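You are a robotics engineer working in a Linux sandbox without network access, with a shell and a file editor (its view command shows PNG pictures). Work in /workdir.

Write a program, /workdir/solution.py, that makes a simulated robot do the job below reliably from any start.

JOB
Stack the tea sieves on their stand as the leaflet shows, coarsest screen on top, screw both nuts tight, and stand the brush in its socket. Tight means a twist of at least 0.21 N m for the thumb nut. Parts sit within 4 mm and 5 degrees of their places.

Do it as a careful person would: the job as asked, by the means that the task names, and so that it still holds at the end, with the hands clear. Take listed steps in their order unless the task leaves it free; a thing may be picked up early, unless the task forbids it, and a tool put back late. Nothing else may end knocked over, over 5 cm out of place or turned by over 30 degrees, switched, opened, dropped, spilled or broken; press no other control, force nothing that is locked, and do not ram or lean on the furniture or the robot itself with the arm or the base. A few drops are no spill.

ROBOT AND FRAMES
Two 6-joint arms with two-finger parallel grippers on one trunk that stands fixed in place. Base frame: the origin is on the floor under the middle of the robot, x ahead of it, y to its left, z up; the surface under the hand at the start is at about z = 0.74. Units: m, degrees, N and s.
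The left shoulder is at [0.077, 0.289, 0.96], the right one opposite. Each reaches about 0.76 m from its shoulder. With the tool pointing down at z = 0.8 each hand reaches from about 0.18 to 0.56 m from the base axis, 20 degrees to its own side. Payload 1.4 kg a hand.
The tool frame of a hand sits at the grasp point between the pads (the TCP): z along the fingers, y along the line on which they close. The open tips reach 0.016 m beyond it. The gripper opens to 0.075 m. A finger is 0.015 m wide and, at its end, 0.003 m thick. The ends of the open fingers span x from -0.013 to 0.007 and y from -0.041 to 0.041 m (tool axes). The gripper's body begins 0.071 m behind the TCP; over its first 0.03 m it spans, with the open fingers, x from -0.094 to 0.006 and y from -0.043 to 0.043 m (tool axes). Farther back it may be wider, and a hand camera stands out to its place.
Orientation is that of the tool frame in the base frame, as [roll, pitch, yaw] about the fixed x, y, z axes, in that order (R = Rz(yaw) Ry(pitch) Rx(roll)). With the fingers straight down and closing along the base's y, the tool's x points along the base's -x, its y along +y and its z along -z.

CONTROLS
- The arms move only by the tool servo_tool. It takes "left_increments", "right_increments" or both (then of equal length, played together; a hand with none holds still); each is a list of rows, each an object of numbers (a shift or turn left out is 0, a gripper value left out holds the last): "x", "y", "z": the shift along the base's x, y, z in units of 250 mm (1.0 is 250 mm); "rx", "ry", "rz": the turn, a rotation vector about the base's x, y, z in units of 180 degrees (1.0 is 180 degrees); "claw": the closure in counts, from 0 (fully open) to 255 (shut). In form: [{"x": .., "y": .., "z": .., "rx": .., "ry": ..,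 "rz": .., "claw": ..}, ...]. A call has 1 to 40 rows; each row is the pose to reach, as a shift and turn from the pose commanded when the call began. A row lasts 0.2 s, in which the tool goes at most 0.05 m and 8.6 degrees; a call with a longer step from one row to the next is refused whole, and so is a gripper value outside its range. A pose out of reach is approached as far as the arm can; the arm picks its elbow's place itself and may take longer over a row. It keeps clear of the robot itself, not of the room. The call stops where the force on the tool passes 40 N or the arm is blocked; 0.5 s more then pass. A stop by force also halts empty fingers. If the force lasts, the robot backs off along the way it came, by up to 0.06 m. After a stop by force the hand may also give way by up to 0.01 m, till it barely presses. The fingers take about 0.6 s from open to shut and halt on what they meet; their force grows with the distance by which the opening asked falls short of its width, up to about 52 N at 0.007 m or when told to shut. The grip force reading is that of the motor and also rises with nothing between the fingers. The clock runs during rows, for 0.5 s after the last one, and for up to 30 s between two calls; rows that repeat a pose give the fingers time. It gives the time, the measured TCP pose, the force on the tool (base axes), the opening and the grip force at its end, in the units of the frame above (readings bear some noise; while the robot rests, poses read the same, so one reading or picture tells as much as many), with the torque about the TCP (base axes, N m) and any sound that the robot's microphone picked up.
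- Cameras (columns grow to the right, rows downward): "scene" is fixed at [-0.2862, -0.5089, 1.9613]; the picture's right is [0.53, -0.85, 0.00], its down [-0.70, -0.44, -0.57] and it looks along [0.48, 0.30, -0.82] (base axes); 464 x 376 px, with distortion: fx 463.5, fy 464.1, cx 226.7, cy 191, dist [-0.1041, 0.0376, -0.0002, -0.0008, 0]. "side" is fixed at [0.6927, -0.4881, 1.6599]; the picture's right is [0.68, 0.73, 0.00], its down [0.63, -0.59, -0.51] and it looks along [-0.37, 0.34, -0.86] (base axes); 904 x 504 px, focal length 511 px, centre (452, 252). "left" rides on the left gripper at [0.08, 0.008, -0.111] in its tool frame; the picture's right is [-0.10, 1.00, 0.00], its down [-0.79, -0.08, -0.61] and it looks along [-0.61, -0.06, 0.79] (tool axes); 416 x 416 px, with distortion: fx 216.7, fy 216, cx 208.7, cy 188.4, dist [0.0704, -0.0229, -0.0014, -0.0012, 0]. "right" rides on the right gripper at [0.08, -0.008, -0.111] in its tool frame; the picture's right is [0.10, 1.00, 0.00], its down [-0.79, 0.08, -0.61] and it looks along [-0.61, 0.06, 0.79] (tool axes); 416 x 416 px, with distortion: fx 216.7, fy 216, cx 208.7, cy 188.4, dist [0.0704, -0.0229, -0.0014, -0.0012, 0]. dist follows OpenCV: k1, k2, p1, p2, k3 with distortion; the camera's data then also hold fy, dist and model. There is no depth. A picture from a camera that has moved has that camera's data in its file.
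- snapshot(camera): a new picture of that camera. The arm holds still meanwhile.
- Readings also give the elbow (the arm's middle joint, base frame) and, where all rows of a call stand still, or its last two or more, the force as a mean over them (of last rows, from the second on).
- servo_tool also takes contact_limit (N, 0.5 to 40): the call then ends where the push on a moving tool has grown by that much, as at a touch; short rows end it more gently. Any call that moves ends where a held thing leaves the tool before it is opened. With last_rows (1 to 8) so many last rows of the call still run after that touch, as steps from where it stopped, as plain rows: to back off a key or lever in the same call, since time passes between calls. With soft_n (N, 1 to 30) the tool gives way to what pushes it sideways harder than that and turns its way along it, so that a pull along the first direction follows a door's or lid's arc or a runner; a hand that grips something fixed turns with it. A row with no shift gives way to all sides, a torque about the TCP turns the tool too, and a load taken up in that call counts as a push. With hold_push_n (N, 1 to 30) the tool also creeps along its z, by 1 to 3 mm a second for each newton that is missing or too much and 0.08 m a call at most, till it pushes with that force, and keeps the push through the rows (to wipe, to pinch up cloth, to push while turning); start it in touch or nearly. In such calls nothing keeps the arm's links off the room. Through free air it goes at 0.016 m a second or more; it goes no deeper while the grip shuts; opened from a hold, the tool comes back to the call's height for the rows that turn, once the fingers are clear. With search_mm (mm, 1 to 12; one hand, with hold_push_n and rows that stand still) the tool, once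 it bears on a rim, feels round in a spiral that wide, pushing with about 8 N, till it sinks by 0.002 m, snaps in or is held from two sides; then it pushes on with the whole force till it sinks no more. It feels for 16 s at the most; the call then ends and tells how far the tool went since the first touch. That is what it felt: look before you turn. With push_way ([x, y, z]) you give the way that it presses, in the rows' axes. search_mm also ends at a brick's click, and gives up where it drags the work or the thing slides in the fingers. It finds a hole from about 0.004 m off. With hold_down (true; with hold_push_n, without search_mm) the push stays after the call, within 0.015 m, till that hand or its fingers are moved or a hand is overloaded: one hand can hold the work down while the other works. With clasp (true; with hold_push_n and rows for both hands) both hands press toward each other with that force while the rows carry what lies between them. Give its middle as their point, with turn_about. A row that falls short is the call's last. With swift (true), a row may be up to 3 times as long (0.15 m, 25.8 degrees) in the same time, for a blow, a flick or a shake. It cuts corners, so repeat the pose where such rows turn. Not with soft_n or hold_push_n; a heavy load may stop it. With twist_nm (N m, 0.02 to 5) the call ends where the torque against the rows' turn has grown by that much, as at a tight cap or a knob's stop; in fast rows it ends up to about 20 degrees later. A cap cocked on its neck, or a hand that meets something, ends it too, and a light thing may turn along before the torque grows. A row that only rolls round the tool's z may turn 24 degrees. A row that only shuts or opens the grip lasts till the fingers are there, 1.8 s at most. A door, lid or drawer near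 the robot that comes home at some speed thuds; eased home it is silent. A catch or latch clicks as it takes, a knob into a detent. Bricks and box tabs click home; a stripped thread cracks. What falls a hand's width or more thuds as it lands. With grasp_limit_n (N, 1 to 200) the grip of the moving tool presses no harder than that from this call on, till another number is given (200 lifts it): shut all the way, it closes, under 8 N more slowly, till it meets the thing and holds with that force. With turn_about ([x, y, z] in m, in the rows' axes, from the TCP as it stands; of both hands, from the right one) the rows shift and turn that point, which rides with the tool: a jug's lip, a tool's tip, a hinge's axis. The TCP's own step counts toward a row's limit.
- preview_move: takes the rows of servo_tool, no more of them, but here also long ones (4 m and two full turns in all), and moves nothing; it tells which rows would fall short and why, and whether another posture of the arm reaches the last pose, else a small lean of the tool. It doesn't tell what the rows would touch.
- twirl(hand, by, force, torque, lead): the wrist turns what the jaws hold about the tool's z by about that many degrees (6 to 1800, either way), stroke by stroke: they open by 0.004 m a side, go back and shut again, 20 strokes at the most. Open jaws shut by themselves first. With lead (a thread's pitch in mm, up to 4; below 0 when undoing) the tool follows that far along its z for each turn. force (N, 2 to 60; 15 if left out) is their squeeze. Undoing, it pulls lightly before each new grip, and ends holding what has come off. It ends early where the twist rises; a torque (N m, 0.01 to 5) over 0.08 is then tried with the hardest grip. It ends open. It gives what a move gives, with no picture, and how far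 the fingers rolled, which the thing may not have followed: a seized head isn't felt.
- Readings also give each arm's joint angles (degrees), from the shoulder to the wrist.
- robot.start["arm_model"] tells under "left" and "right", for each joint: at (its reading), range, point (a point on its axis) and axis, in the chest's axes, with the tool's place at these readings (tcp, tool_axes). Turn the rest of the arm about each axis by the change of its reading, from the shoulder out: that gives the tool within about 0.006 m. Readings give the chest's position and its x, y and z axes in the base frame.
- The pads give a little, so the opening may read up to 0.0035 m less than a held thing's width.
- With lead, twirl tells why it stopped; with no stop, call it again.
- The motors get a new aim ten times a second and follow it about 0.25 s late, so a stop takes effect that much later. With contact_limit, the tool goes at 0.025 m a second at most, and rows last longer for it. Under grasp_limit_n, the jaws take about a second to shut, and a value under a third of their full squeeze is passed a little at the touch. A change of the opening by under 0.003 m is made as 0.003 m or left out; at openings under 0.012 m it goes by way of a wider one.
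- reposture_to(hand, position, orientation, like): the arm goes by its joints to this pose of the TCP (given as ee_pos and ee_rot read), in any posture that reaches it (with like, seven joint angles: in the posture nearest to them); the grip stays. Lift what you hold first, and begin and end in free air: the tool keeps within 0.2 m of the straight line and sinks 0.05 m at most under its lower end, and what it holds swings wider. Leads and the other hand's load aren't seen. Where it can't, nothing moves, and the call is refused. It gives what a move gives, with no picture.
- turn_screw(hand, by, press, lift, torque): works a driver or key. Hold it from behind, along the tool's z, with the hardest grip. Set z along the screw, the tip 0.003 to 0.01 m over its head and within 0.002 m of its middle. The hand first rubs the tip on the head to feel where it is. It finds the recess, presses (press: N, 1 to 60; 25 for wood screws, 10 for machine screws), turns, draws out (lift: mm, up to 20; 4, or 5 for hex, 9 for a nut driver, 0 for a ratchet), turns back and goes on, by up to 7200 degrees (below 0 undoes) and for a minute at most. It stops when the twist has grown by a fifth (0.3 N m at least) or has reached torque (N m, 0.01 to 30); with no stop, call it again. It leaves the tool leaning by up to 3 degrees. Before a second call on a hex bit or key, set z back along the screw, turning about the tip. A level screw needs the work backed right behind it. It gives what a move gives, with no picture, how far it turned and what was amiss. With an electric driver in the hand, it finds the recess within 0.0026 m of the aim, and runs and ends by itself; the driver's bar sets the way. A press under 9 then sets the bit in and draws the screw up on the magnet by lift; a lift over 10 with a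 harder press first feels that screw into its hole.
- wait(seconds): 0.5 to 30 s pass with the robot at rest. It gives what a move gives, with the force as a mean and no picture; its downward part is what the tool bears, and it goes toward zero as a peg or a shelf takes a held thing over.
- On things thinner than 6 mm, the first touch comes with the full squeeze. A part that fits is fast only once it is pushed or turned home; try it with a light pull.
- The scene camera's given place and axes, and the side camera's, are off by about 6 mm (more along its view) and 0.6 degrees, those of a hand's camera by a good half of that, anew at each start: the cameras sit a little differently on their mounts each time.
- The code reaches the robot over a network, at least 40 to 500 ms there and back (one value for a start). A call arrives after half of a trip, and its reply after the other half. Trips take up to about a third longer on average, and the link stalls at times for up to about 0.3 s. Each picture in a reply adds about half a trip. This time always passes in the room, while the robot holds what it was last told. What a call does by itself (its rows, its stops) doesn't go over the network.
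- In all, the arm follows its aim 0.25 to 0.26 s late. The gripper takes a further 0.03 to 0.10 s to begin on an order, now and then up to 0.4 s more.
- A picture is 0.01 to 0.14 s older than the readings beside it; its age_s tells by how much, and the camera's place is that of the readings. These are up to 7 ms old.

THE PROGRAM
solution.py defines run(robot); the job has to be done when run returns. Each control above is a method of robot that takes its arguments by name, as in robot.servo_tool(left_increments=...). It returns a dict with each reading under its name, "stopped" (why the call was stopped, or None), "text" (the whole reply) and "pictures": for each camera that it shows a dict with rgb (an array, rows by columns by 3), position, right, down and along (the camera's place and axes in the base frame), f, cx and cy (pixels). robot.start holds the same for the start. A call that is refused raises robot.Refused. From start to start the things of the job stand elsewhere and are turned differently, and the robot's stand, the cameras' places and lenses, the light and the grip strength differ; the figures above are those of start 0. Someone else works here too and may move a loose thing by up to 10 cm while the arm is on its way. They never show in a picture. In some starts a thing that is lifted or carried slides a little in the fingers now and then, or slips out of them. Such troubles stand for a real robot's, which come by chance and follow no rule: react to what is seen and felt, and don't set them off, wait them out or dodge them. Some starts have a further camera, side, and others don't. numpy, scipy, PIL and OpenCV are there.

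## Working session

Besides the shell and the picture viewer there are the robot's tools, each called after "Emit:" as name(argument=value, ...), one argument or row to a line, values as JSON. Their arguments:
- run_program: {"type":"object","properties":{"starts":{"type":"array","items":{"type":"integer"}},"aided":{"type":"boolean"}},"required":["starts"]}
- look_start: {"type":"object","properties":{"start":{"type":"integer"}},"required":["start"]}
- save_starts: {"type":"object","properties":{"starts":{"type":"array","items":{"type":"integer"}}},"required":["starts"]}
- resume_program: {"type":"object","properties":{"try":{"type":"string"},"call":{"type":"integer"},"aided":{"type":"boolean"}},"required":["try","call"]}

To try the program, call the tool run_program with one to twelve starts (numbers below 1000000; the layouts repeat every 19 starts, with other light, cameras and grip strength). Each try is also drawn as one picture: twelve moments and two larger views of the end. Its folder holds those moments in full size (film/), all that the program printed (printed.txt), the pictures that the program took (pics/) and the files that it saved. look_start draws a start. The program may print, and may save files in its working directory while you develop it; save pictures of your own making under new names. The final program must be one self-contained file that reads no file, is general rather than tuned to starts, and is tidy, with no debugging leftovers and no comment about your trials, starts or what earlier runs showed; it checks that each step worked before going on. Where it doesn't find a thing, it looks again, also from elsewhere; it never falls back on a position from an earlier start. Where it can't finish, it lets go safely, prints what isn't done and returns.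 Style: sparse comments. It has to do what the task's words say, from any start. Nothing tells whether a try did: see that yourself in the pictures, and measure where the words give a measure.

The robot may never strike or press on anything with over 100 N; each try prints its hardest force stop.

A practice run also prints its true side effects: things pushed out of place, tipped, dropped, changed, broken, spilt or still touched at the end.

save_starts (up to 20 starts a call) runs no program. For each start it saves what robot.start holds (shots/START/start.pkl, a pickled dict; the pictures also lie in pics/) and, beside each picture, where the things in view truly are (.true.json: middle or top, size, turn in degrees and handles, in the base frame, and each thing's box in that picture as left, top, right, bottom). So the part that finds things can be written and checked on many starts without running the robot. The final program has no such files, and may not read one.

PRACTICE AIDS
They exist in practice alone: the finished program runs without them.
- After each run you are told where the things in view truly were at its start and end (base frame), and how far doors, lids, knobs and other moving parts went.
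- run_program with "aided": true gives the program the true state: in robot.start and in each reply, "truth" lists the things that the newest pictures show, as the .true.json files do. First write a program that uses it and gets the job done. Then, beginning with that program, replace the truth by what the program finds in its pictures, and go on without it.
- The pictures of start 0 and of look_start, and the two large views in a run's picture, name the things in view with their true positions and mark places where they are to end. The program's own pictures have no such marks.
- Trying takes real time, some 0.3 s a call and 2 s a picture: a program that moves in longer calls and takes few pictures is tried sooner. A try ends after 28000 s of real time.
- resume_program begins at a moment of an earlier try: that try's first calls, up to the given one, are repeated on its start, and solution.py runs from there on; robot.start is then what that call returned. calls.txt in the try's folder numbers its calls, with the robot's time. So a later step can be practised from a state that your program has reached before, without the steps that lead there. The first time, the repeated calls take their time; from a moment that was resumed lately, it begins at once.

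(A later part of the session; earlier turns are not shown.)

```bash
cd /workdir; cat src/c_vision.py src/d_world.py
```

```text
# ---------------------------------------------------------------- pictures

MARK_SPACING = 3.5
RANDOM = np.random.default_rng(0)


def camera_pose(shot):
    axes = np.stack([shot["right"], shot["down"], shot["along"]], 1)
    return rigid(shot["position"], Rotation.from_matrix(axes).as_matrix())


class Picture:
    def __init__(self, shot):
        self.focal = np.array([shot["f"], shot.get("fy", shot["f"])])
        self.centre = np.array([shot["cx"], shot["cy"]])
        self.lens = np.array(shot.get("dist", np.zeros(5)), float)
        self.lab = cv2.cvtColor(np.asarray(shot["rgb"], np.float32) / 255, cv2.COLOR_RGB2Lab)
        self.smooth = cv2.GaussianBlur(self.lab, (0, 0), 0.6)
        self.clear = np.zeros(self.lab.shape[:2], np.uint8)
        self.clear[3:-3, 3:-3] = 1
        self.slopes = {}

    def project(self, p):
        z = np.maximum(p[..., 2], 0.001)
        x, y = np.clip(p[..., 0] / z, -1.6, 1.6), np.clip(p[..., 1] / z, -1.6, 1.6)
        k1, k2, p1, p2 = self.lens[:4]
        r = x * x + y * y
        g = 1 + r * (k1 + r * k2)
        return np.stack([x * g + 2 * p1 * x * y + p2 * (r + 2 * x * x),
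                         y * g + p1 * (r + 2 * y * y) + 2 * p2 * x * y], -1) * self.focal + self.centre

    def index(self, uv):
        rows, columns = self.clear.shape
        i = np.rint(uv).astype(np.int32)
        return np.clip(i[..., 1], 0, rows - 1) * columns + np.clip(i[..., 0], 0, columns - 1)

    def shows(self, p):
        return (self.clear.ravel()[self.index(self.project(p))] > 0) & (p[..., 2] > 0.03)

    def blind(self, p, pad):
        """Leaves out the hull of some points."""
        hull = cv2.convexHull(np.rint(self.project(p)).astype(np.int32))
        cv2.fillPoly(self.clear, [hull], 0)
        cv2.polylines(self.clear, [hull], True, 0, 2 * pad + 1)

    def edges_at(self, T, marks):
        """Pixels and outward normals of a part's marks at poses T in the camera's frame."""
        R = np.swapaxes(T[..., :3, :3], -1, -2)
        p = marks[:, :3] @ R + T[..., None, :3, 3]
        uv = self.project(p)
        along = unit(self.project(p + 0.0005 * marks[:, 3:6] @ R) - uv)
        return uv, np.stack([-along[..., 1], along[..., 0]], -1)

    def likeness(self, T, marks, blur):
        """How well the picture's slopes agree with a part's edges at each of the poses T."""
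        if blur not in self.slopes:
            soft = cv2.GaussianBlur(self.lab, (0, 0), blur)
            g = np.concatenate([cv2.Sobel(soft, -1, 1, 0), cv2.Sobel(soft, -1, 0, 1)], -1) * (blur * 2.5 / 8)
            g *= self.clear[..., None] / (np.linalg.norm(g, axis=-1, keepdims=True) + 7)
            self.slopes[blur] = g.reshape(-1, 6)
        uv, n = self.edges_at(T, marks)
        g, n = self.slopes[blur][self.index(uv)], n.astype(np.float32)
        inward = -(g[..., :3] * n[..., :1] + g[..., 3:] * n[..., 1:])
        fit = np.einsum("nmc,mc->nm", inward, marks[:, 6:9].astype(np.float32))
        fit *= np.abs(fit) / (np.linalg.norm(inward, axis=-1) + 0.02)
        plain = ~marks[:, 6:9].any(1)
        if plain.any():
            g, n = g[:, plain], n[:, plain]
            along = g[..., :3] * n[..., 1:] - g[..., 3:] * n[..., :1]
            fit[:, plain] = np.linalg.norm(inward[:, plain], axis=-1) - np.linalg.norm(along, axis=-1)
        number = marks[:, 9].astype(int)
        weight = np.bincount(number)[number] ** -0.5
        return fit @ (weight / weight.sum())

    def nearest_edges(self, uv, n, colours, reach):
        """Offsets along the normals to the best edge of each colour, and its strength."""
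        steps = np.arange(-reach - 1, reach + 1.01, 0.5)
        line = uv[:, None] + n[:, None] * steps[:, None]
        across = np.stack([-n[:, 1], n[:, 0]], -1)[:, None]
        profile = np.mean([cv2.remap(self.smooth, (line + across * k).astype(np.float32), None, cv2.INTER_LINEAR,
                                     borderMode=cv2.BORDER_REPLICATE) for k in (-1.2, 0, 1.2)], 0)
        step = profile[:, :-2] - profile[:, 2:]
        s = np.where(colours.any(1)[:, None], np.einsum("msc,mc->ms", step, colours), np.linalg.norm(step, axis=2))
        steps = steps[2:-2]
        peak = np.where((s[:, 1:-1] >= s[:, :-2]) & (s[:, 1:-1] >= s[:, 2:]), np.maximum(s[:, 1:-1], 0), 0)
        j, i = (peak * np.exp(-(steps / reach) ** 2)).argmax(1), np.arange(len(uv))
        a, b, c = s[i, j], s[i, j + 1], s[i, j + 2]
        return steps[j] + np.clip(0.25 * (a - c) / np.minimum(a - 2 * b + c, -1e-6), -0.5, 0.5), peak[i, j]

    def sensitivity(self, T, marks, n):
        """Pixels that each mark moves along its normal for a small twist of the part."""
        p = apply(T, marks[:, :3])
        uv = self.project(p)
        g = np.stack([((self.project(p + 1e-5 * e) - uv) * n).sum(1) for e in T[:3, :3].T], -1) / 1e-5
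        return np.c_[g, np.cross(marks[:, :3], g)]


def thinned(marks, most):
    return marks[np.linspace(0, len(marks) - 1, min(most, len(marks))).astype(int)]


def draw_twists(covariance, count):
    value, axes = np.linalg.eigh(covariance)
    return RANDOM.standard_normal((count, 6)) * np.sqrt(np.maximum(value, 0)) @ axes.T


def best_twist(picture, T, marks, covariance):
    """Searches from coarse to fine, within the covariance, for the twist that fits the part to the picture."""
    marks = thinned(marks[marks[:, 10] > 0], 110)
    A = picture.sensitivity(T, marks, picture.edges_at(T, marks)[1])
    seen = A.T @ A / len(A)
    pixels = np.sqrt(np.trace(seen @ covariance))
    if pixels < 0.7:
        return np.zeros(6)
    stiffness = np.linalg.inv(covariance)
    tries = np.r_[np.zeros((1, 6)), 1.3 * draw_twists(covariance, int(np.clip(40 * pixels ** 2, 200, 2500)))]
    for blur in (4, 2.5, 2.5, 1.5, 1.5, 1, 1):
        if blur > max(pixels, 1):
            continue
        doubt = np.einsum("ni,ij,nj->n", tries, stiffness, tries)
        best = tries[np.argsort(0.004 * doubt - picture.likeness(T @ twist(tries), marks, blur))[:12]]
        near = np.linalg.inv(stiffness + seen * 6 / blur ** 2)
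        tries = np.r_[best, np.repeat(best, 25, 0) + draw_twists(near, 25 * len(best))]
    return best[0]


class Match:
    """The fit of a part's edges to a picture, as evidence on the twist from its expected pose T."""

    def __init__(self, picture, T, covariance, marks_at):
        self.quality, self.likeness, self.count, self.surprise = 0.0, 0.0, 0, np.inf
        self.expected, marks = T, marks_at(T)
        if marks[:, 10].sum() < 10:
            return
        x = best_twist(picture, T, marks, covariance)
        if np.abs(x[:3]).max() > 0.001 or np.abs(x[3:]).max() > 0.02:
            marks = marks_at(T @ twist(x))
            if marks[:, 10].sum() < 10:
                return
        own = marks[:, 9:10] == np.unique(marks[:, 9])
        bias = np.hypot(0.25, 0.00015 * picture.focal[0] / np.linalg.norm(T[:3, 3]))
        for reach in (3, 2, 2, 1.5):
            uv, n = picture.edges_at(T @ twist(x), marks)
            offset, strength = picture.nearest_edges(uv, n, marks[:, 6:9], reach)
            A = picture.sensitivity(T @ twist(x), marks, n)
            wanted, miss = offset + A @ x, offset
            for _ in range(3):
                w = np.clip(strength / 4, 0, 1) ** 2 / (1 + (miss / (0.35 * reach)) ** 2) ** 2 / 0.5 ** 2
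                # Each edge may lie a little off as a whole, which caps what it can tell.
                shared = own * w[:, None]
                share = shared.T / (shared.sum(0) + bias ** -2)[:, None]
                weighted = A.T * w - (A.T @ shared) @ share
                self.information, self.pull = weighted @ A, weighted @ wanted
                x = covariance @ np.linalg.solve(np.eye(6) + self.information @ covariance, self.pull)
                miss = wanted - A @ x
                miss = miss - own @ (share @ miss)
        self.twist, self.count, self.marks, self.miss = x, len(marks), marks, wanted - A @ x
        self.weight = w
        clear = marks[:, 10] > 0
        self.quality = float(np.mean((np.clip(strength / 2 - 0.3, 0, 1) * (np.abs(self.miss) < 0.7 + bias))[clear]))
        self.likeness = float(picture.likeness((T @ twist(x))[None], marks[clear], 1)[0])
        self.surprise = float(x @ np.linalg.solve(covariance, x))

    def chi_square(self, covariance):
        """How much worse the edges fit if the pose is held to the given covariance."""
        x = covariance @ np.linalg.solve(np.eye(6) + self.information @ covariance, self.pull)
        d = x - self.twist
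        return float(x @ np.linalg.solve(covariance, x) + d @ self.information @ d)


# ---------------------------------------------------------------- what is known of the arms and the parts

PARTS = ("stand", "pan", "ring", "ring", "ring", "fine screen", "medium screen", "coarse screen", "lid", "bar",
         "nut", "nut", "brush")
FIRST_SHAPE = {"bar": "bar on blocks", "brush": "brush in holder"}
SHAPE_ERROR = spread(0.15, 0.1)
DRIFT = spread(0.7, 0.2)
JOLT = spread(4, 4)
SLIP = spread((5, 0.7, 5), (2, 10, 2))


class Frame:
    """A pose that hangs on a parent's, with six slots in the world's Kalman filter."""

    def __init__(self, world, parent=None, local=np.eye(4), covariance=spread(0, 0)):
        self.world, self.slots = world, world.allot(self, 6)
        self.hang(parent, local, covariance)

    def hang(self, parent, local, covariance):
        self.parent, self.local = parent, local
        self.world.P[self.slots], self.world.P[:, self.slots] = 0, 0
        self.doubt(covariance)

    def doubt(self, covariance):
        self.world.P[self.slots, self.slots] += covariance

    def pose(self):
        return self.parent.pose() @ self.local if self.parent else self.local

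    def place(self):
        return self.pose()[:3, 3]

    def jacobian(self):
        J = self.parent.jacobian() if self.parent else np.zeros((6, len(self.world.P)))
        J[:, self.slots] += adjoint(self.pose())
        return J

    def absorb(self, change):
        self.local = self.local @ twist(change)


class Linkage:
    """The true tool pose for a reading: joint offsets, the mount's shift and tilt, and sag."""

    def __init__(self, world, hand, reading):
        self.world, self.hand, self.slots = world, hand, world.allot(self, 15)
        self.errors = np.r_[np.zeros(9), np.radians([0, -0.65, 0, 0.25, 0, 0.3])]
        deviation = np.r_[np.radians([0.6] * 3 + [2.8] * 3), 0.01, 0.005, 0.005, np.radians([0.4] * 3 + [0.25] * 3)]
        world.P[self.slots, self.slots] = np.diag(deviation ** 2)
        self.q = joints(hand, reading)

    def bends(self, q, e):
        upper, fore, last = np.sin([q[..., 1], q[..., 1] + q[..., 2] - ELBOW_BEND, q[..., 1:4].sum(-1)])
        sag = e[..., 12:] * np.stack([upper + 0.7 * fore, fore, last], -1)
        return e[..., :6] + sag @ np.eye(6)[1:4]

    def mount(self, e):
        base = rigid(arm_base(self.hand))
        return base @ twist(e[..., 6:12]) @ inverse(base)

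    def pose(self, e=None):
        e = self.errors if e is None else e
        return self.mount(e) @ forward(self.hand, self.q + self.bends(self.q, e))

    def joints_for(self, T):
        q = joints(self.hand, inverse(self.mount(self.errors)) @ T)
        return q - self.bends(q - self.errors[:6], self.errors)

    def jacobian(self):
        J = np.zeros((6, len(self.world.P)))
        J[:, self.slots] = untwist(self.pose(self.errors + 1e-5 * np.eye(15)) @ inverse(self.pose())).T / 1e-5
        return J

    def absorb(self, change):
        self.errors = self.errors + change


class Tool(Frame):
    def __init__(self, world, hand, start):
        self.hand, self.reading, self.opening = hand, read_pose(start, hand), start[hand + "_grip_width"]
        super().__init__(world, Linkage(world, hand, self.reading), np.eye(4), DRIFT)
        self.mount = inverse(self.reading) @ camera_pose(start["pictures"][hand])
        self.camera = Frame(world, self, self.mount, spread((3, 3, 4), 0.35))
        self.fingers = Thing(world, "fingers", open_fingers(), self)
        self.finger_looks = 0

    def read(self, reading):
        """Takes a new reading; the part of the error that no model explains fades with the way gone."""
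        step = untwist(inverse(self.reading) @ reading)
        self.reading, self.parent.q = reading, joints(self.hand, reading)
        keep = np.exp(-np.linalg.norm(step[:3]) / 0.06 - np.linalg.norm(step[3:]) / 0.3)
        self.local = twist(keep * untwist(self.local))
        self.world.P[self.slots] *= keep
        self.world.P[:, self.slots] *= keep
        self.doubt((1 - keep ** 2) * DRIFT)

    def joints_for(self, T):
        return self.parent.joints_for(T @ inverse(self.local))


class Thing(Frame):
    def __init__(self, world, name, shape, parent=None):
        super().__init__(world, parent)
        self.name, self.shape = name, shape
        self.known = self.seen = self.missed = False
        self.lost, self.match = True, None

    def move_to(self, parent, covariance):
        self.hang(parent, inverse(parent.pose()) @ self.pose() if parent else self.pose(), covariance)

    def held(self):
        return isinstance(self.parent, Tool)

    def in_own_axes(self, covariance):
        """Carries the covariance of a twist over from the parent's frame."""
        G = adjoint(inverse(self.local))
        return G @ covariance @ G.T


class World:
    def __init__(self, start):
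        self.P, self.owners = np.zeros((0, 0)), []
        self.tools = {hand: Tool(self, hand, start) for hand in HANDS}
        self.things = [Thing(self, name, SHAPES[FIRST_SHAPE.get(name, name)]) for name in PARTS]
        self.stand, self.back = self.things[0], 0.0
        self.plinth = Thing(self, "plinth", Shape(0.5, 0.86, [], [PLINTH]))

    def allot(self, owner, size):
        self.P = np.pad(self.P, (0, size))
        self.owners.append(owner)
        return slice(len(self.P) - size, len(self.P))

    def known(self):
        return [thing for thing in self.things if thing.known]

    def picture(self, hand, shot):
        tool, picture = self.tools[hand], Picture(shot)
        tool.read(camera_pose(shot) @ inverse(tool.mount))
        picture.tool = tool
        if tool.opening > OPEN - 0.002 and tool.finger_looks < 3:
            tool.finger_looks += 1
            self.fuse(picture, tool.fingers, self.compare(picture, tool.fingers))
        to_camera = inverse(tool.camera.local)
        for side in (1, -1):
            for rows in (FINGER[:3], FINGER[2:]):
                picture.blind(apply(to_camera, [(x, side * (tool.opening / 2 + y), z) for z, back, thick in rows
                                                for x in (back, FINGER_FRONT) for y in (0, thick)]), 3)
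        picture.clear[int(picture.project(apply(to_camera, [-0.094, 0, -0.046]))[1]):] = 0
        return picture

    def marks(self, picture, thing, T):
        """The marks of a thing that the camera can see if it lies at T in the camera's frame."""
        eye = inverse(T)[:3, 3]
        marks = thing.shape.outline(eye, MARK_SPACING * np.linalg.norm(eye) / picture.focal[0])
        marks = marks[picture.shows(apply(T, marks[:, :3]))]
        if thing is picture.tool.fingers:
            return marks
        marks = marks[~thing.shape.hides(eye, marks[:, :3], -0.0004)]
        camera = picture.tool.camera.pose()
        for other in self.known() + [self.plinth]:
            if other is not thing and not (other.lost and other.known) and len(marks):
                back = inverse(other.pose()) @ camera
                marks = marks[~other.shape.hides(back[:3, 3], apply(back @ T, marks[:, :3]), 0.001)]
        return marks

    def relation(self, picture, thing):
        camera, T = picture.tool.camera, thing.pose()
        return inverse(camera.pose()) @ T, adjoint(inverse(T)) @ (thing.jacobian() - camera.jacobian())

    def expected(self, picture, thing):
        T, H = self.relation(picture, thing)
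        return T, H @ self.P @ H.T + SHAPE_ERROR

    def compare(self, picture, thing, more=0.0):
        T, covariance = self.expected(picture, thing)
        return Match(picture, T, covariance + more, lambda T: self.marks(picture, thing, T))

    def share_shown(self, picture, thing):
        """The share of a thing's outline that is in the picture and not behind something else."""
        T = self.relation(picture, thing)[0]
        eye = inverse(T)[:3, 3]
        if T[2, 3] < 0 or np.linalg.norm(eye) > 0.5:
            return 0.0
        whole = thing.shape.outline(eye, MARK_SPACING * np.linalg.norm(eye) / picture.focal[0])
        return len(self.marks(picture, thing, T)) / max(1, np.sum(~thing.shape.hides(eye, whole[:, :3], -0.0004)))

    def fuse(self, picture, thing, match):
        """An iterated Kalman update with a match."""
        if match.count == 0:
            return
        done = np.zeros(len(self.P))
        for _ in range(3):
            T, H = self.relation(picture, thing)
            shared = self.P @ H.T
            gain = shared @ np.linalg.inv(np.eye(6) + match.information @ (H @ shared + SHAPE_ERROR))
            change = gain @ (match.pull - match.information @ (untwist(inverse(match.expected) @ T) - H @ done))
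            for owner in self.owners:
                owner.absorb((change - done)[owner.slots])
            small, done = np.abs(change - done).max() < 0.002, change
            if small:
                break
        self.P = self.P - gain @ match.information @ shared.T
        self.P = (self.P + self.P.T) / 2

    def track(self, picture):
        """Fits all known things in the picture, the stand first, and notes which are not where they were."""
        shown = {thing: self.share_shown(picture, thing) for thing in self.known()}
        for thing in self.things:
            thing.seen, thing.missed, thing.match = False, False, None
        for thing in sorted(shown, key=lambda thing: -shown[thing] * thing.shape.radius):
            if shown[thing] < 0.12:
                continue
            match = self.compare(picture, thing)
            if match.count and (match.quality < 0.65 or match.surprise > 25) and shown[thing] > 0.3:
                jolt = thing.in_own_axes(SLIP) if thing.held() else JOLT
                jolted = self.compare(picture, thing, jolt)
                if (jolted.quality > max(match.quality + 0.17 * (match.surprise < 25) - 0.02, 0.7)
                        and jolted.likeness > 0.6 * thing.shape.sure):
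                    match = jolted
                    if match.chi_square(self.expected(picture, thing)[1]) > 20:
                        thing.doubt(jolt)
                    match.surprise = 0
            thing.match = match
            thing.seen = match.quality > 0.6 and match.surprise < 30 and match.likeness > 0.4 * thing.shape.sure
            thing.missed = not thing.seen and shown[thing] > 0.6 and match.count >= 15
            if thing.lost:
                thing.seen = thing.seen and match.quality > 0.75 and shown[thing] > 0.5
            if thing.seen:
                thing.lost = False
                self.fuse(picture, thing, match)

    def discover(self, picture):
        """Looks over the whole picture for the things that are lost."""
        absent = set()
        for thing in sorted(self.things, key=lambda thing: thing.name == "pan"):
            if thing.lost and thing.shape not in absent and (self.stand.known or thing is self.stand):
                if not self.recognise(picture, thing):
                    absent.add(thing.shape)

    def recognise(self, picture, thing):
        shape, before = thing.shape, thing.pose()
        step = 0.003 if shape.radius < 0.02 else 0.005 if shape.round else 0.007
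        wide = 4 if shape.round else 12
        covariance = spread((wide, wide, 3 if thing.known else 0.7), (0.3, 0.3, 0 if shape.round else 5))
        found = []
        for score, T in self.candidates(picture, thing, picture.tool.place(), 0.3, step)[:4]:
            for yaw in (0, np.pi) if thing is self.stand else (0,):
                thing.hang(None, T @ rigid(R=turn(2, yaw)), covariance)
                match = self.compare(picture, thing) if score > 0.3 * shape.sure else None
                if (match and match.quality > 0.85 and match.likeness > shape.sure and match.count >= 15
                        and self.share_shown(picture, thing) > 0.6 and not self.is_ring(picture, thing)):
                    found.append((match.likeness + match.quality, thing.local, match))
        if not found:
            thing.hang(None, before, covariance)
            return False
        _, T, thing.match = max(found, key=lambda entry: entry[0])
        thing.hang(None, T, covariance + spread((100, 100, 0), (0, 0, 0 if shape.round else 30)))
        self.fuse(picture, thing, thing.match)
        self.back = max(self.back, thing.place()[0] + 0.1)
        thing.known, thing.seen, thing.lost = True, True, False
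        return True

    def is_ring(self, picture, thing):
        """Whether what looks like the pan shows a ring's ledge."""
        if thing.name != "pan":
            return False
        shape, thing.shape = thing.shape, SHAPES["ring"]
        match = self.compare(picture, thing, spread((10, 10, 0), 0))
        thing.shape = shape
        return match.quality > 0.85 and match.likeness > SHAPES["ring"].sure

    def candidates(self, picture, thing, centre, reach, step=0.005):
        """The likeliest upright poses for a thing on the table within reach of a point."""
        shape, camera = thing.shape, picture.tool.camera.pose()
        grid = np.arange(-reach, reach, step)
        p = np.stack(np.meshgrid(centre[0] + grid, centre[1] + grid, TABLE + shape.rest), -1).reshape(-1, 3)
        local = apply(inverse(camera), p + UP * min(shape.height, 0.03))
        p = p[picture.shows(local) & (np.linalg.norm(local, axis=1) < 0.5)]
        for other in self.known():
            if other.parent is None and not other.lost:
                local = apply(inverse(other.pose()), p + UP * 0.005)
                p = p[np.hypot(local[:, 0], local[:, 1]) > other.shape.radius if other.shape.round
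                      else other.shape.solids[0].distance(local) > 0.005]
        if len(p) == 0:
            return []
        away = p - camera[:3, 3]
        if shape.round:
            eye = np.array([-np.median(np.hypot(away[:, 0], away[:, 1])), 0, -away[0, 2]])
            marks = shape.outline(eye, 0.003)
            marks = marks[~shape.hides(eye, marks[:, :3], -0.0004)]
            yaw = np.arctan2(away[:, 1], away[:, 0])
        else:
            marks = Shape(0, 0, [Line(e.a, e.b, e.out, e.colour) for e in shape.edges[:4]], []).outline(UP, 0.005)
            p, yaw = np.repeat(p, 3, 0), RANDOM.uniform(0, np.pi, 3 * len(p))
        marks, x = thinned(marks[marks[:, 10] > 0], 48), np.c_[p, yaw]
        for blur, keep, jitter in ((2.5 if shape.round else 5, 150, 0.003), (2.5, 60, 0.002), (1.5, 40, 0.001), (1, 40, 0)):
            score = np.concatenate([picture.likeness(inverse(camera) @ rigid(part[:, :3], turn(2, part[:, 3])), marks, blur)
                                    for part in np.array_split(x, len(x) // 4000 + 1)])
            order, chosen = np.argsort(-score)[:3000], []
            while len(order) and len(chosen) < 6:
                near = np.linalg.norm(x[order, :2] - x[order[0], :2], axis=1) < min(shape.radius, 0.04)
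                chosen.append(order[near][:keep // 6])
                order = order[~near]
            best = [(score[i[0]], rigid(x[i[0], :3], turn(2, x[i[0], 3]))) for i in chosen]
            x = np.repeat(x[np.concatenate(chosen)], 12, 0)
            x = x + RANDOM.standard_normal(x.shape) * jitter * (1, 1, 0, 0 if shape.round else 15)
        return best
```

```bash
cd /workdir; cat src/e_plan.py src/f_hand.py; cat dev/devrun.py dev/spy.py dev/full.py dev/t7.py dev/t8.py dev/lib.py build.sh
```

```text
# ---------------------------------------------------------------- room for the hands

def hand_balls(opening):
    """Balls (x, y, z, radius) that fill the fingers, the gripper's body, the wrist and the camera."""
    balls = []
    for z, back, r, n in ((0.0145, -0.004, 0.0017, 2), (0.009, -0.01, 0.002, 3), (0.003, -0.016, 0.0022, 4),
                          (-0.004, -0.022, 0.0027, 5), (-0.012, -0.028, 0.0035, 5), (-0.021, -0.035, 0.005, 5),
                          (-0.032, -0.048, 0.007, 5), (-0.044, -0.08, 0.01, 5)):
        balls += [(x, s * (opening / 2 + r), z, r) for x in np.linspace(back + r, FINGER_FRONT - r, n) for s in (1, -1)]
    root = max(opening / 2 + 0.01, 0.031)
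    balls += [(x, y, -0.06, 0.014) for x in np.linspace(-0.083, -0.005, 5) for y in (root, -root)]
    balls += [(x, 0, -0.06, 0.014) for x in (-0.083, -0.063)]
    balls += [(x, y, -0.086, 0.018) for x in np.linspace(-0.079, -0.009, 4) for y in (-0.028, 0, 0.028)]
    balls += [(-0.044, 0, z, r) for z, r in ((-0.125, 0.034), (-0.166, 0.04), (-0.21, 0.045))]
    balls += [(x, 0, -0.123, 0.01) for x in (0.0, 0.02, 0.04, 0.06)]
    balls += [(0.086, y, -0.12, 0.016) for y in (0.008, -0.008)]
    return np.array(balls)


def load_balls(thing, grip):
    """Balls that fill a held thing, in the tool's frame; grip is the thing's pose there."""
    balls = np.concatenate([solid.balls() for solid in thing.shape.solids if solid.balls().size])
    return np.c_[apply(grip, balls[:, :3]), balls[:, 3]]


def placed(poses, balls):
    return balls[:, :3] @ np.swapaxes(poses[:, :3, :3], 1, 2) + poses[:, None, :3, 3]


class Room:
    """Where a hand can be: joint limits and the gaps to the table, the parts and what stands behind them."""

    def __init__(self, world, hand, opening, load=None, without=()):
        self.tool, self.balls = world.tools[hand], hand_balls(opening)
        self.bulky = self.balls[self.balls[:, 3] > 0.008]
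        if load is not None:
            self.balls = np.r_[self.balls, load]
        self.things = [(inverse(thing.pose()), thing.shape) for thing in world.known()
                       if thing not in without and not thing.held()]
        self.back, self.middle = world.back, world.stand.place()[1]

    def ease(self, poses):
        """Degrees to the nearest joint limit, or millimetres to where the arm thinks that it meets its plinth."""
        q = self.tool.joints_for(poses)
        margins = np.degrees(np.minimum(q - JOINT_LOW, JOINT_HIGH - q))
        margins[:, 2] *= np.minimum(np.abs(margins[:, 2]) / 50, 1)
        ease = margins.min(1)
        near = (ease > -5) & (poses[:, 0, 3] < 0.35)
        gap = PLINTH.distance(placed(forward(self.tool.hand, q[near]), self.bulky)) - self.bulky[:, 3]
        ease[near] = np.minimum(ease[near], 1000 * gap.min(1))
        return ease

    def gaps(self, poses, balls=None):
        """The gap around each ball at each pose, up to 0.03."""
        balls = self.balls if balls is None else balls
        p = placed(poses, balls)
        floor = TABLE + np.where(balls[:, 3] > 0.008, 0.012, 0.002)
        leaflet = self.back + 0.3 * (p[..., 2] - TABLE) + 0.6 * np.maximum(p[..., 1] - self.middle, 0)
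        gap = np.minimum(p[..., 2] - floor, leaflet - p[..., 0])
        near = p[..., 0] < 0.24
        gap[near] = np.minimum(gap[near], PLINTH.distance(p[near]) + 0.004)
        for to_thing, shape in self.things:
            local, reach = apply(to_thing, p), balls[:, 3] + 0.03
            near = (local[..., 2] < shape.height + reach) & (np.hypot(local[..., 0], local[..., 1]) < shape.radius + reach)
            if near.any():
                gap[near] = np.minimum(gap[near], np.min([s.distance(local[near]) for s in shape.solids], 0))
        return np.minimum(gap - balls[:, 3], 0.03)

    def gap(self, poses):
        return self.gaps(poses).min(1)

    def route(self, start, goal, margin=0.015):
        """Poses to pass from start to goal, joined by free straight ways, or None."""
        ends = np.array([start, goal])
        end_gap, least_ease = self.gap(ends), min(1.0, self.ease(ends).min() - 0.5)

        def free(poses):
            away = np.linalg.norm(poses[:, None, :3, 3] - ends[:, :3, 3], axis=-1)
            need = np.minimum((end_gap - 0.002 + 0.08 * np.maximum(away - 0.03, 0)).min(1), margin)
            ok = self.ease(poses) > least_ease
            ok[ok] = self.gap(poses[ok]) > need[ok]
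            return ok

        def joined(A, B):
            way = between(A, B, 0.008)
            return free(way[::-5]).all() and free(way).all()

        if joined(start, goal):
            return [goal]
        nodes = []
        for end, other in (ends, ends[::-1]):
            home = unit((arm_base(self.tool.hand) - end[:3, 3]) * (1, 1, 0))
            tipped = Rotation.from_rotvec(np.cross(UP, home) * 0.25).as_matrix() @ end[:3, :3]
            shifts = [np.zeros(3)] + [turn(2, a) @ home * d for a in np.radians([0, 30, -30, 60, -60, 95, -95])
                                      for d in (0.06, 0.13)]
            for up, shift, R in itertools.product((0, 0.02, 0.05, 0.09, 0.14, 0.19), shifts,
                                                  (end[:3, :3], other[:3, :3], tipped)):
                nodes.append(rigid(end[:3, 3] + up * UP + shift, R))
        nodes = np.array(nodes)
        nodes = np.r_[ends, nodes[free(nodes)]]
        angle = np.arccos(np.clip((np.einsum("aij,bij->ab", nodes[:, :3, :3], nodes[:, :3, :3]) - 1) / 2, -1, 1))
        length = np.linalg.norm(nodes[:, None, :3, 3] - nodes[:, :3, 3], axis=-1) + 0.1 * angle
        cramped = 1 + 60 * (0.03 - self.gap(nodes))
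        cost = np.where(angle < 2.4, length * (cramped[:, None] + cramped) / 2 + 0.04, np.inf)
        checked = set()
        for _ in range(400):
            before = dijkstra(cost, indices=1, return_predecessors=True)[1]
            if before[0] < 0:
                return None
            path = [0]
            while path[-1] != 1:
                path.append(before[path[-1]])
            for a, b in zip(path, path[1:]):
                if (a, b) not in checked:
                    if not joined(nodes[a], nodes[b]):
                        # Ways much like a blocked one are tried later.
                        alike = np.exp(-(length[a][:, None] + length[b]) / 0.06)
                        cost += 0.1 * (alike + alike.T)
                        cost[a, b] = cost[b, a] = np.inf
                        break
                    checked.add((a, b))
            else:
                return list(nodes[path[1:]])
        return None

    def worth(self, poses, heights, watched):
        """How comfortable it is to come straight down to each pose, with a point of the tool's frame in clear sight.

        Below 0 it can't be done."""
        ease = np.min([self.ease(raised(poses, h)) for h in (min(heights), max(heights))], 0)
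        worth = np.minimum((ease - 1) / 12, 1)
        bulk = np.clip((-self.balls[:, 2] - 0.02) / 0.035, 0, 1)
        for h in heights:
            ok = worth > 0
            room = (self.gaps(raised(poses[ok], h)) - 0.0005 - 0.0035 * bulk) / (0.002 + 0.02 * bulk)
            worth[ok] = np.minimum(worth[ok], room.min(1))
        sight = np.linspace(self.tool.camera.local[:3, 3], watched, 9)[:-3]
        ok = worth > 0
        worth[ok] *= 0.4 + 20 * np.maximum(self.gaps(raised(poses[ok], heights[1]), np.c_[sight, np.zeros(6)]).min(1), 0)
        return worth


# ---------------------------------------------------------------- moving a hand

STIFFNESS = np.array([80, 80, 80, 12, 12, 12])
FRICTION = np.radians([0.12, 0.28, 0.1, 0.18, 0.2, 0.2])
WEIGHTS = {"pan": 1.8, "ring": 1.8, "lid": 1.5, "bar": 0.5, "nut": 0.6}
SLIDE = spread((1.0, 0.2, 1.0), (0.5, 1.5, 0.5))


class Trouble(Exception):
    """A step didn't work."""


class Hand:
    """One arm, moved by the true poses of its tool."""

    def __init__(self, robot, world, name):
        self.robot, self.world, self.name, self.tool = robot, world, name, world.tools[name]
        self.aim, self.astray, self.reply = self.tool.reading, False, robot.start
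        self.load = self.grasp = None

    def pose(self):
        return self.tool.pose()

    def miss(self, T):
        return T[:3, 3] - self.pose()[:3, 3]

    def room(self, opening=None):
        load = load_balls(self.load, self.load.local) if self.load else None
        return Room(self.world, self.name, self.tool.opening if opening is None else opening, load)

    def torque_about(self, point):
        """The upward part of the torque on the tool, about a point."""
        force, torque = self.reply[self.name + "_ft_force"], self.reply[self.name + "_wrist_torque"]
        return torque[2] + np.cross(self.pose()[:3, 3] - point, force)[2]

    def play(self, aims, opening=None, **options):
        """Runs through commanded poses; tells whether it got to the last one."""
        aims = [T for A, B in zip([self.aim, *aims], aims) for T in between(A, B, 0.045, 8.5)]
        claw = {} if opening is None else {"claw": int(round(255 * (1 - min(opening, OPEN) / OPEN)))}
        for first in range(0, len(aims), 40):
            part = aims[first:first + 40]
            steps = [np.r_[(T - self.aim)[:3, 3] / 0.25, rotvec(T @ inverse(self.aim)) / np.pi] for T in part]
            rows = [dict(zip(("x", "y", "z", "rx", "ry", "rz"), step.tolist()), **claw) for step in steps]
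            self.reply = self.robot.servo_tool(**{self.name + "_increments": rows}, **options)
            self.tool.opening = self.reply[self.name + "_grip_width"]
            self.tool.read(read_pose(self.reply, self.name))
            short = " ".join(str(text) for key, text in self.reply.items() if "out of reach" in key)
            arrived = not (short or self.reply["stopped"])
            self.aim = part[-1] if arrived else self.tool.reading
            if short:
                row = re.match(r"row (\d+).*short by 0\.00?[012]? m", short)
                if row and not self.reply["stopped"]:
                    self.aim = rigid(part[int(row.group(1)) - 1][:3, 3], self.aim[:3, :3])
                self.astray = True
            if self.load and self.tool.opening < 0.4 * self.grasp.width:
                self.lose()
            if not arrived:
                return False
        return True

    def sag(self, q):
        if self.load is None:
            return 0.0
        z = (forward(self.name, q + 1e-4 * np.eye(7, 6)) @ self.load.local)[:, 2, 3]
        return WEIGHTS.get(self.load.name, 0.2) * (z[:6] - z[6]) / 1e-4 / STIFFNESS

    def command(self, T, near=False):
        """The pose to command so as to get to T. On a short way part of the joints' present lag stays."""
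        q = self.tool.joints_for(T)
        aim = q + self.sag(q)
        if near:
            now = joints(self.name, self.aim)
            aim += 0.6 * np.clip(now - self.tool.parent.q - self.sag(q), -0.015, 0.015)
            aim += FRICTION * np.tanh((aim - now) / 0.004)
        return forward(self.name, np.clip(aim, JOINT_LOW + 0.005, JOINT_HIGH - 0.005))

    def glide(self, aim, step):
        way = between(self.aim, aim, step, 7)
        if not self.play([*way, way[-1]]):
            raise Trouble("the %s hand was stopped" % self.name)

    def nudge(self, shift, step=0.003):
        q = joints(self.name, shifted(self.aim, shift))
        self.glide(forward(self.name, np.clip(q, JOINT_LOW + 0.005, JOINT_HIGH - 0.005)), step)

    def lower(self, T, within=0.001, tries=3):
        """Comes down to T and nudges the tool sideways, never back up, as the joints lag otherwise on that way."""
        for _ in range(tries):
            miss = self.miss(T)
            if np.hypot(miss[0], miss[1]) < within and miss[2] > -0.002:
                return
            self.glide(self.command(raised(T, -max(miss[2], 0)), near=True), 0.007)

    def follow(self, route, opening=None):
        """Goes straight from pose to pose, to end in free air."""
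        aims, last = [], self.aim
        for via in route:
            way = between(last, self.command(via), 0.022 if self.load else 0.03, 7.5)
            aims, last = aims + [*way, way[-1], way[-1]], way[-1]
        if not self.play(aims[:-1], opening):
            return False
        if self.astray:
            # After a row that fell short, only a reading in free air tells the commanded pose.
            self.aim, self.astray = forward(self.name, self.tool.parent.q + self.sag(self.tool.parent.q)), False
        return True

    def rise(self, height):
        self.follow([raised(self.pose(), height)])

    def travel(self, T, opening=None, route=None):
        if opening is not None and opening < self.tool.opening - 0.003:
            room = self.room(opening)
            if self.room().gap(T[None])[0] < 0.015 < room.gap(self.pose()[None])[0]:
                self.grip(opening)
        route = route or self.room(max(self.tool.opening, opening or 0)).route(self.pose(), T)
        if route is None:
            raise Trouble("no free way for the %s hand" % self.name)
        if not self.follow(route, opening) or np.linalg.norm(self.miss(T)) > 0.015:
            raise Trouble("the %s hand was held up on its way" % self.name)

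    def grip(self, opening, force=200):
        self.play([self.aim] * 2, opening, grasp_limit_n=force)

    def take(self, thing, grasp):
        self.grip(0, 35)
        if abs(self.tool.opening - grasp.width) > 0.0025 + 0.04 * grasp.width:
            self.grip(grasp.opening)
            raise Trouble("the grip on the %s missed" % thing.name)
        thing.shape, self.load, self.grasp = SHAPES[thing.name], thing, grasp
        thing.move_to(self.tool, spread(0, 0))
        thing.doubt(thing.in_own_axes(spread((2, 1.5, 1.5), (2.5, 3, 3))))

    def let_go(self):
        thing, self.load = self.load, None
        thing.move_to(None, spread((1.5, 1.5, 2), 2))
        self.grip(self.grasp.opening)

    def lose(self):
        thing, self.load = self.load, None
        thing.hang(None, rigid((*thing.place()[:2], TABLE + thing.shape.rest)), JOLT)
        thing.lost = True
        raise Trouble("the %s slipped out of the fingers" % thing.name)

    def look(self):
        if self.load:
            self.load.doubt(self.load.in_own_axes(SLIDE))
        shot = self.robot.snapshot(camera=self.name)["pictures"][self.name]
        picture = self.world.picture(self.name, shot)
        self.world.track(picture)
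        return picture


import pickle, io, time, traceback, sys
class Logged:
    def __init__(s, robot):
        s.robot, s.start, s.Refused, s.log, s.marks = robot, robot.start, robot.Refused, [('start', {}, robot.start)], {}
    def __getattr__(s, name):
        def call(**kw):
            r = getattr(s.robot, name)(**kw); s.log.append((name, kw, r)); return r
        return call
class _P(pickle.Pickler):
    def persistent_id(s, o):
        if isinstance(o, Logged) or type(o).__name__ == 'Replay': return ('robot',)
        if isinstance(o, type) and globals().get(o.__name__) is o and o.__name__ != 'Rotation': return ('class', o.__name__)
        if isinstance(o, Shape):
            for k, v in SHAPES.items():
                if v is o: return ('shape', k)
def freeze(job):
    f = io.BytesIO(); _P(f).dump((job, RANDOM.bit_generator.state)); return f.getvalue()
def thaw(data, robot):
    class U(pickle.Unpickler):
        def persistent_load(s, i): return robot if i[0] == 'robot' else globals()[i[1]] if i[0] == 'class' else SHAPES[i[1]]
    job, RANDOM.bit_generator.state = U(io.BytesIO(data)).load()
    return job
def run(robot):
    R = Logged(robot); t0 = time.time()
    try: main(R)
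    except Exception: traceback.print_exc(file=sys.stdout)
    finally:
        pickle.dump((R.log, R.marks), open('log.pkl', 'wb')); print('calls', len(R.log) - 1, 'real', round(time.time() - t0))
def mark(R, job):
    R.marks[len(R.log) - 1] = freeze(job); print('mark', len(R.log) - 1)
def resumed(R, run, call):
    return thaw(pickle.load(open(f'/workdir/runs/{run}/log.pkl', 'rb'))[1][call], R)


# ---- dev logging
def _truth(robot):
    for e in robot.log[::-1]:
        if e[2].get('truth'): return e[2]['truth']
    return []
def truth_near(hand, thing):
    key = thing.name.split()[0]
    tr = [t for t in _truth(hand.robot) if key in t['name'] and 'tray' not in t['name']]
    if not tr: return ''
    t = min(tr, key=lambda t: np.linalg.norm(np.array(t['centre']) - thing.place() - UP * thing.shape.height / 2))
    return 'T', *[round(1e3 * x) for x in t['centre']], t['yaw'], t['tilt']
def _wrap(cls, name, after, before=None):
    f = getattr(cls, name)
    def g(*a, **k):
        if before: before(*a, **k)
        r = f(*a, **k)
        if after: after(r, *a, **k)
        return r
    setattr(cls, name, g)
def _n(hand): return '@%d' % (len(hand.robot.log) - 1)
def _q(t): return '%.2f%s' % (t.match.quality, '' if t.seen else '!') if t.match else '-'
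def _az(T): return round(np.degrees(wrap(yaw_of(T) - np.pi)))
def _off(seat, t):
    T = seat.offset(t); return '%s tilt %.1f' % (np.round(T[:3, 3] * 1e3, 1), tilt_of(T))
_wrap(Fitter, 'pick', lambda r, job, hand, thing, *a: print('  ', _n(hand), 'held', hand.tool.opening, _q(thing), 'tilt %.1f' % tilt_of(thing.pose()), truth_near(hand, thing)),
      lambda job, hand, thing, g, near: print(_n(hand), thing.name, hand.name, np.round(thing.place() * 1e3), 'tilt', round(180 - tilt_of(g.pose)), 'az', _az(near)))
_wrap(Fitter, 'carry', lambda r, job, hand, seat: print('  ', _n(hand), 'over', _off(seat, hand.load), 'az', _az(hand.pose()), 'roll', r))
Fitter.note = lambda job, what, hand, seat: print('     ', _n(hand), what, _off(seat, hand.load), _q(hand.load), _q(job.stand), truth_near(hand, hand.load), hand.reply[hand.name + '_ft_force'][2])
_wrap(Fitter, 'inspect', lambda r, job, hand, t, seat: print('  ', _n(hand), 'left', seat.holds(t), _off(seat, t), _q(t), _q(job.stand), truth_near(hand, t)))
_wrap(Fitter, 'find', None, lambda job, t: t.lost and print(_n(job.hands[0]), 'find', t.name))
_wrap(Fitter, 'survey', lambda r, job: print(_n(job.hands[0]), 'survey, unknown:', [t.name for t in job.world.things if not t.known]))
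_wrap(Screwing, 'plan', lambda r, s: print(_n(s.hand), 'screw', s.hand.name, 'tilt', round(180 - tilt_of(s.grasp.pose)), s.low, s.high))
Screwing.note = lambda s, what: print('     ', _n(s.hand), what, round(s.turned), 'M %.2f' % s.torque(), 'b %.0f' % s.bearing(), np.round(s.hand.miss(s.pose(s.bearing())) * -1e3, 1), s.hand.tool.opening, _q(s.nut), truth_near(s.hand, s.nut), (s.hand.reply['stopped'] or '')[30:60])
def carry_on(R, fitter, todo):
    try:
        while todo:
            mark(R, (fitter, todo)); fitter.persist(*todo[0][1:]); todo.pop(0)
        print('DONE')
    except Trouble as trouble:
        print("STOPPED, as %s. Not done: %d" % (trouble, len(todo)))
    withdraw(fitter)
    again = [l for l in sys.stdout.lines if l.startswith('Trying')] if hasattr(sys.stdout, 'lines') else []
def main(R):
    np.set_printoptions(precision=1, suppress=True)
    fitter = Fitter(R); todo = steps(fitter); fitter.survey()
    carry_on(R, fitter, todo)
exec(open('/workdir/dev/lib.py').read())
import json
class Rb: pass
def fake(s):
    st=pickle.load(open(f'shots/{s}/start.pkl','rb')); r=Rb(); r.start=st; job=Fitter(r); w=job.world
    tr={}
    for f in glob.glob(f'shots/{s}/pics/*.true.json'):
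        d=json.load(open(f)); d=d if isinstance(d,list) else d['things']
        for t in d: tr[(t['name'],round(t['centre'][0],2),round(t['centre'][1],2))]=t
    tr=truths(tr.values())
    for t in w.things:
        names=[n for n,T in tr]
        if t.name in names: t.hang(None,tr.pop(names.index(t.name))[1],spread(1,1)); t.known=True; t.lost=False; w.back=max(w.back,t.place()[0]+.1)
    return job,w
az=lambda T: round(np.degrees(wrap(yaw_of(T)-np.pi)))
if __name__=='__main__':
  for n,s in enumerate(map(int,sys.argv[1:])):
    job,w=fake(s); t0=time.time(); out=[]; T=w.things
    if os.environ.get('E'):
        rng=np.random.default_rng(int(os.environ['E'])*100+s)
        for h in job.hands: L=h.tool.parent; L.errors=L.errors+rng.standard_normal(15)*np.sqrt(np.diag(w.P)[L.slots])
    for step in steps(job):
        if len(step)==2:
            sc=step[1].__self__
            try: sc.plan(); out.append(f"screw:{sc.hand.name[0]}{round(180-tilt_of(sc.grasp.pose))}/{sc.high-sc.low}")
            except Trouble: out.append('SCREW:NONE')
            continue
        _,_,t,seat=step
        if t.known:
            P=job.plans(t,resting(t),seat); job.homes[t]=resting(t); tag=''
            if not P:
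                legs=[]
                for place in job.free_places(t):
                    second=job.plans(t,place.pose(),seat); first=second and job.plans(t,resting(t),place)
                    if first: legs.append((min(first[0][0],second[0][0]),place))
                if legs: t.hang(None,max(legs,key=lambda l:l[0])[1].pose(),spread(1,1)); P=job.plans(t,resting(t),seat); tag='RELAY'
            if not P: out.append(t.name.upper()+':NONE')
            else:
                _,hand,g,pose=P[0]
                r0=hand.room(g.opening).route(view_pose(hand,PARK),raised(pose,.04))
                t.shape=SHAPES[t.name]; t.hang(hand.tool,inverse(g.pose),spread(1,1)); hand.load=t
                t1=time.time()
                for n,(wo,Tt,roll) in enumerate(job.seatings(hand,t,seat,g.pose,g.opening)[:6]):
                    r=hand.room(g.width).route(raised(pose,.035),raised(Tt,seat.entry+OVER))
                    if r: break
                if tag or wo<.8 or roll or not r0 or not r or n or os.environ.get('V'): out.append(f"{t.name.split()[0]}:{tag}{hand.name[0]}{round(180-tilt_of(g.pose))}/{az(pose)}>{az(Tt)} w{wo:.1f} {'roll%d '%roll if roll else ''}r{len(r0) if r0 else 'NONE'},{len(r) if r else 'NONE'}{'(%d)'%n if n else ''}"+(' %.0fs'%(time.time()-t1) if time.time()-t1>3 else ''))
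                hand.load=None
        t.shape=SHAPES[t.name]; t.hang(w.stand,seat.local,spread(1,1))
    print('==',s,round(time.time()-t0),'s',' | '.join(out),flush=True)
import sys
A=sys.argv[1:]; sys.argv=sys.argv[:1]; __name__='x'
exec(open('/workdir/dev/t7.py').read())
name=A[0]
for s in map(int,A[1:]):
    job,w=fake(s); T=w.things
    for st in steps(job):
        if len(st)==4:
            if st[2].name==name: break
            t=st[2]; t.shape=SHAPES[t.name]; t.hang(w.stand,st[3].local,spread(1,1))
    t,seat=st[2:]; print('== layout',s)
    for hand in job.hands:
      for g in grasps(name):
        out=[]
        for base,hs,wo in [(resting(t),PICK_HEIGHTS,())]+[(seat.pose()@rolled(r),seat.heights(),(t,)) for r in ((0,) if t.shape.round else (0,9 if hand.name=='left' else -9,-9 if hand.name=='left' else 9))]:
            room=Room(w,hand.name,g.opening,without=wo); P=base@turnings(t)@g.pose
            e=np.min([room.ease(raised(P,h)) for h in hs],0); G=np.min([room.gaps(raised(P,h)) for h in hs],0)
            bulk=np.clip((-room.balls[:,2]-.02)/.035,0,1); G=(G-.0005-.0035*bulk)*1e3
            k=np.argmax(np.minimum(e,G.min(1))); out.append((az(P[k]),round(e[k]),round(G[k].min()),(room.balls[G[k].argmin(),:3]*1e3).round().astype(int).tolist()))
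        if max(o[1] for o in out[1:])>0 and 180-tilt_of(g.pose)>25: print(hand.name[0],round(180-tilt_of(g.pose)),(g.pose[:3,3]*1e3).round()[[0,2]],*out)
import glob,os,sys,pickle,time
sys.path.insert(0,'/workdir/dev')
from mont import montage, write
open('/workdir/tmp/_all.py','w').write(''.join(open(f).read() for f in sorted(glob.glob('/workdir/src/*.py'))))
exec(compile(open('/workdir/tmp/_all.py').read(),'/workdir/tmp/_all.py','exec'))
np.set_printoptions(precision=2,suppress=True,linewidth=170)
NAME={'sieve stand':'stand','catch pan':'pan','sieve ring':'ring','sieve lid':'lid','clamp bar':'bar','thumb nut':'nut','screen brush':'brush'}
def truths(tr):
    return [(NAME.get(t['name'],t['name']),rigid([*t['centre'][:2],t['foot_top_z'][0]],turn(2,np.radians(t['yaw'])))) for t in tr if NAME.get(t['name'],t['name']) in SHAPES]
def overlay(w,pic,rgb,s=2,things=None,rows=280,gamma=.7):
    im=cv2.resize((255*(rgb/255)**gamma).astype(np.uint8),None,fx=s,fy=s,interpolation=cv2.INTER_CUBIC)
    cs,_=cv2.findContours(pic.clear,cv2.RETR_LIST,cv2.CHAIN_APPROX_SIMPLE)
    cv2.drawContours(im,[(c*s).astype(np.int32) for c in cs],-1,(255,0,255),1)
    for t in things or w.known():
        T=w.relation(pic,t)[0]; m=w.marks(pic,t,T)
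        for p in pic.project(apply(T,m[:,:3])): cv2.circle(im,tuple(np.round(((p+.5)*s-.5)*8).astype(int)),5,(0,255,255),-1,cv2.LINE_AA,3)
    return im[:int(rows*s)]
#!/bin/sh
# usage: build.sh out extra...
out=$1; shift
cat src/*.py "$@" > $out
```

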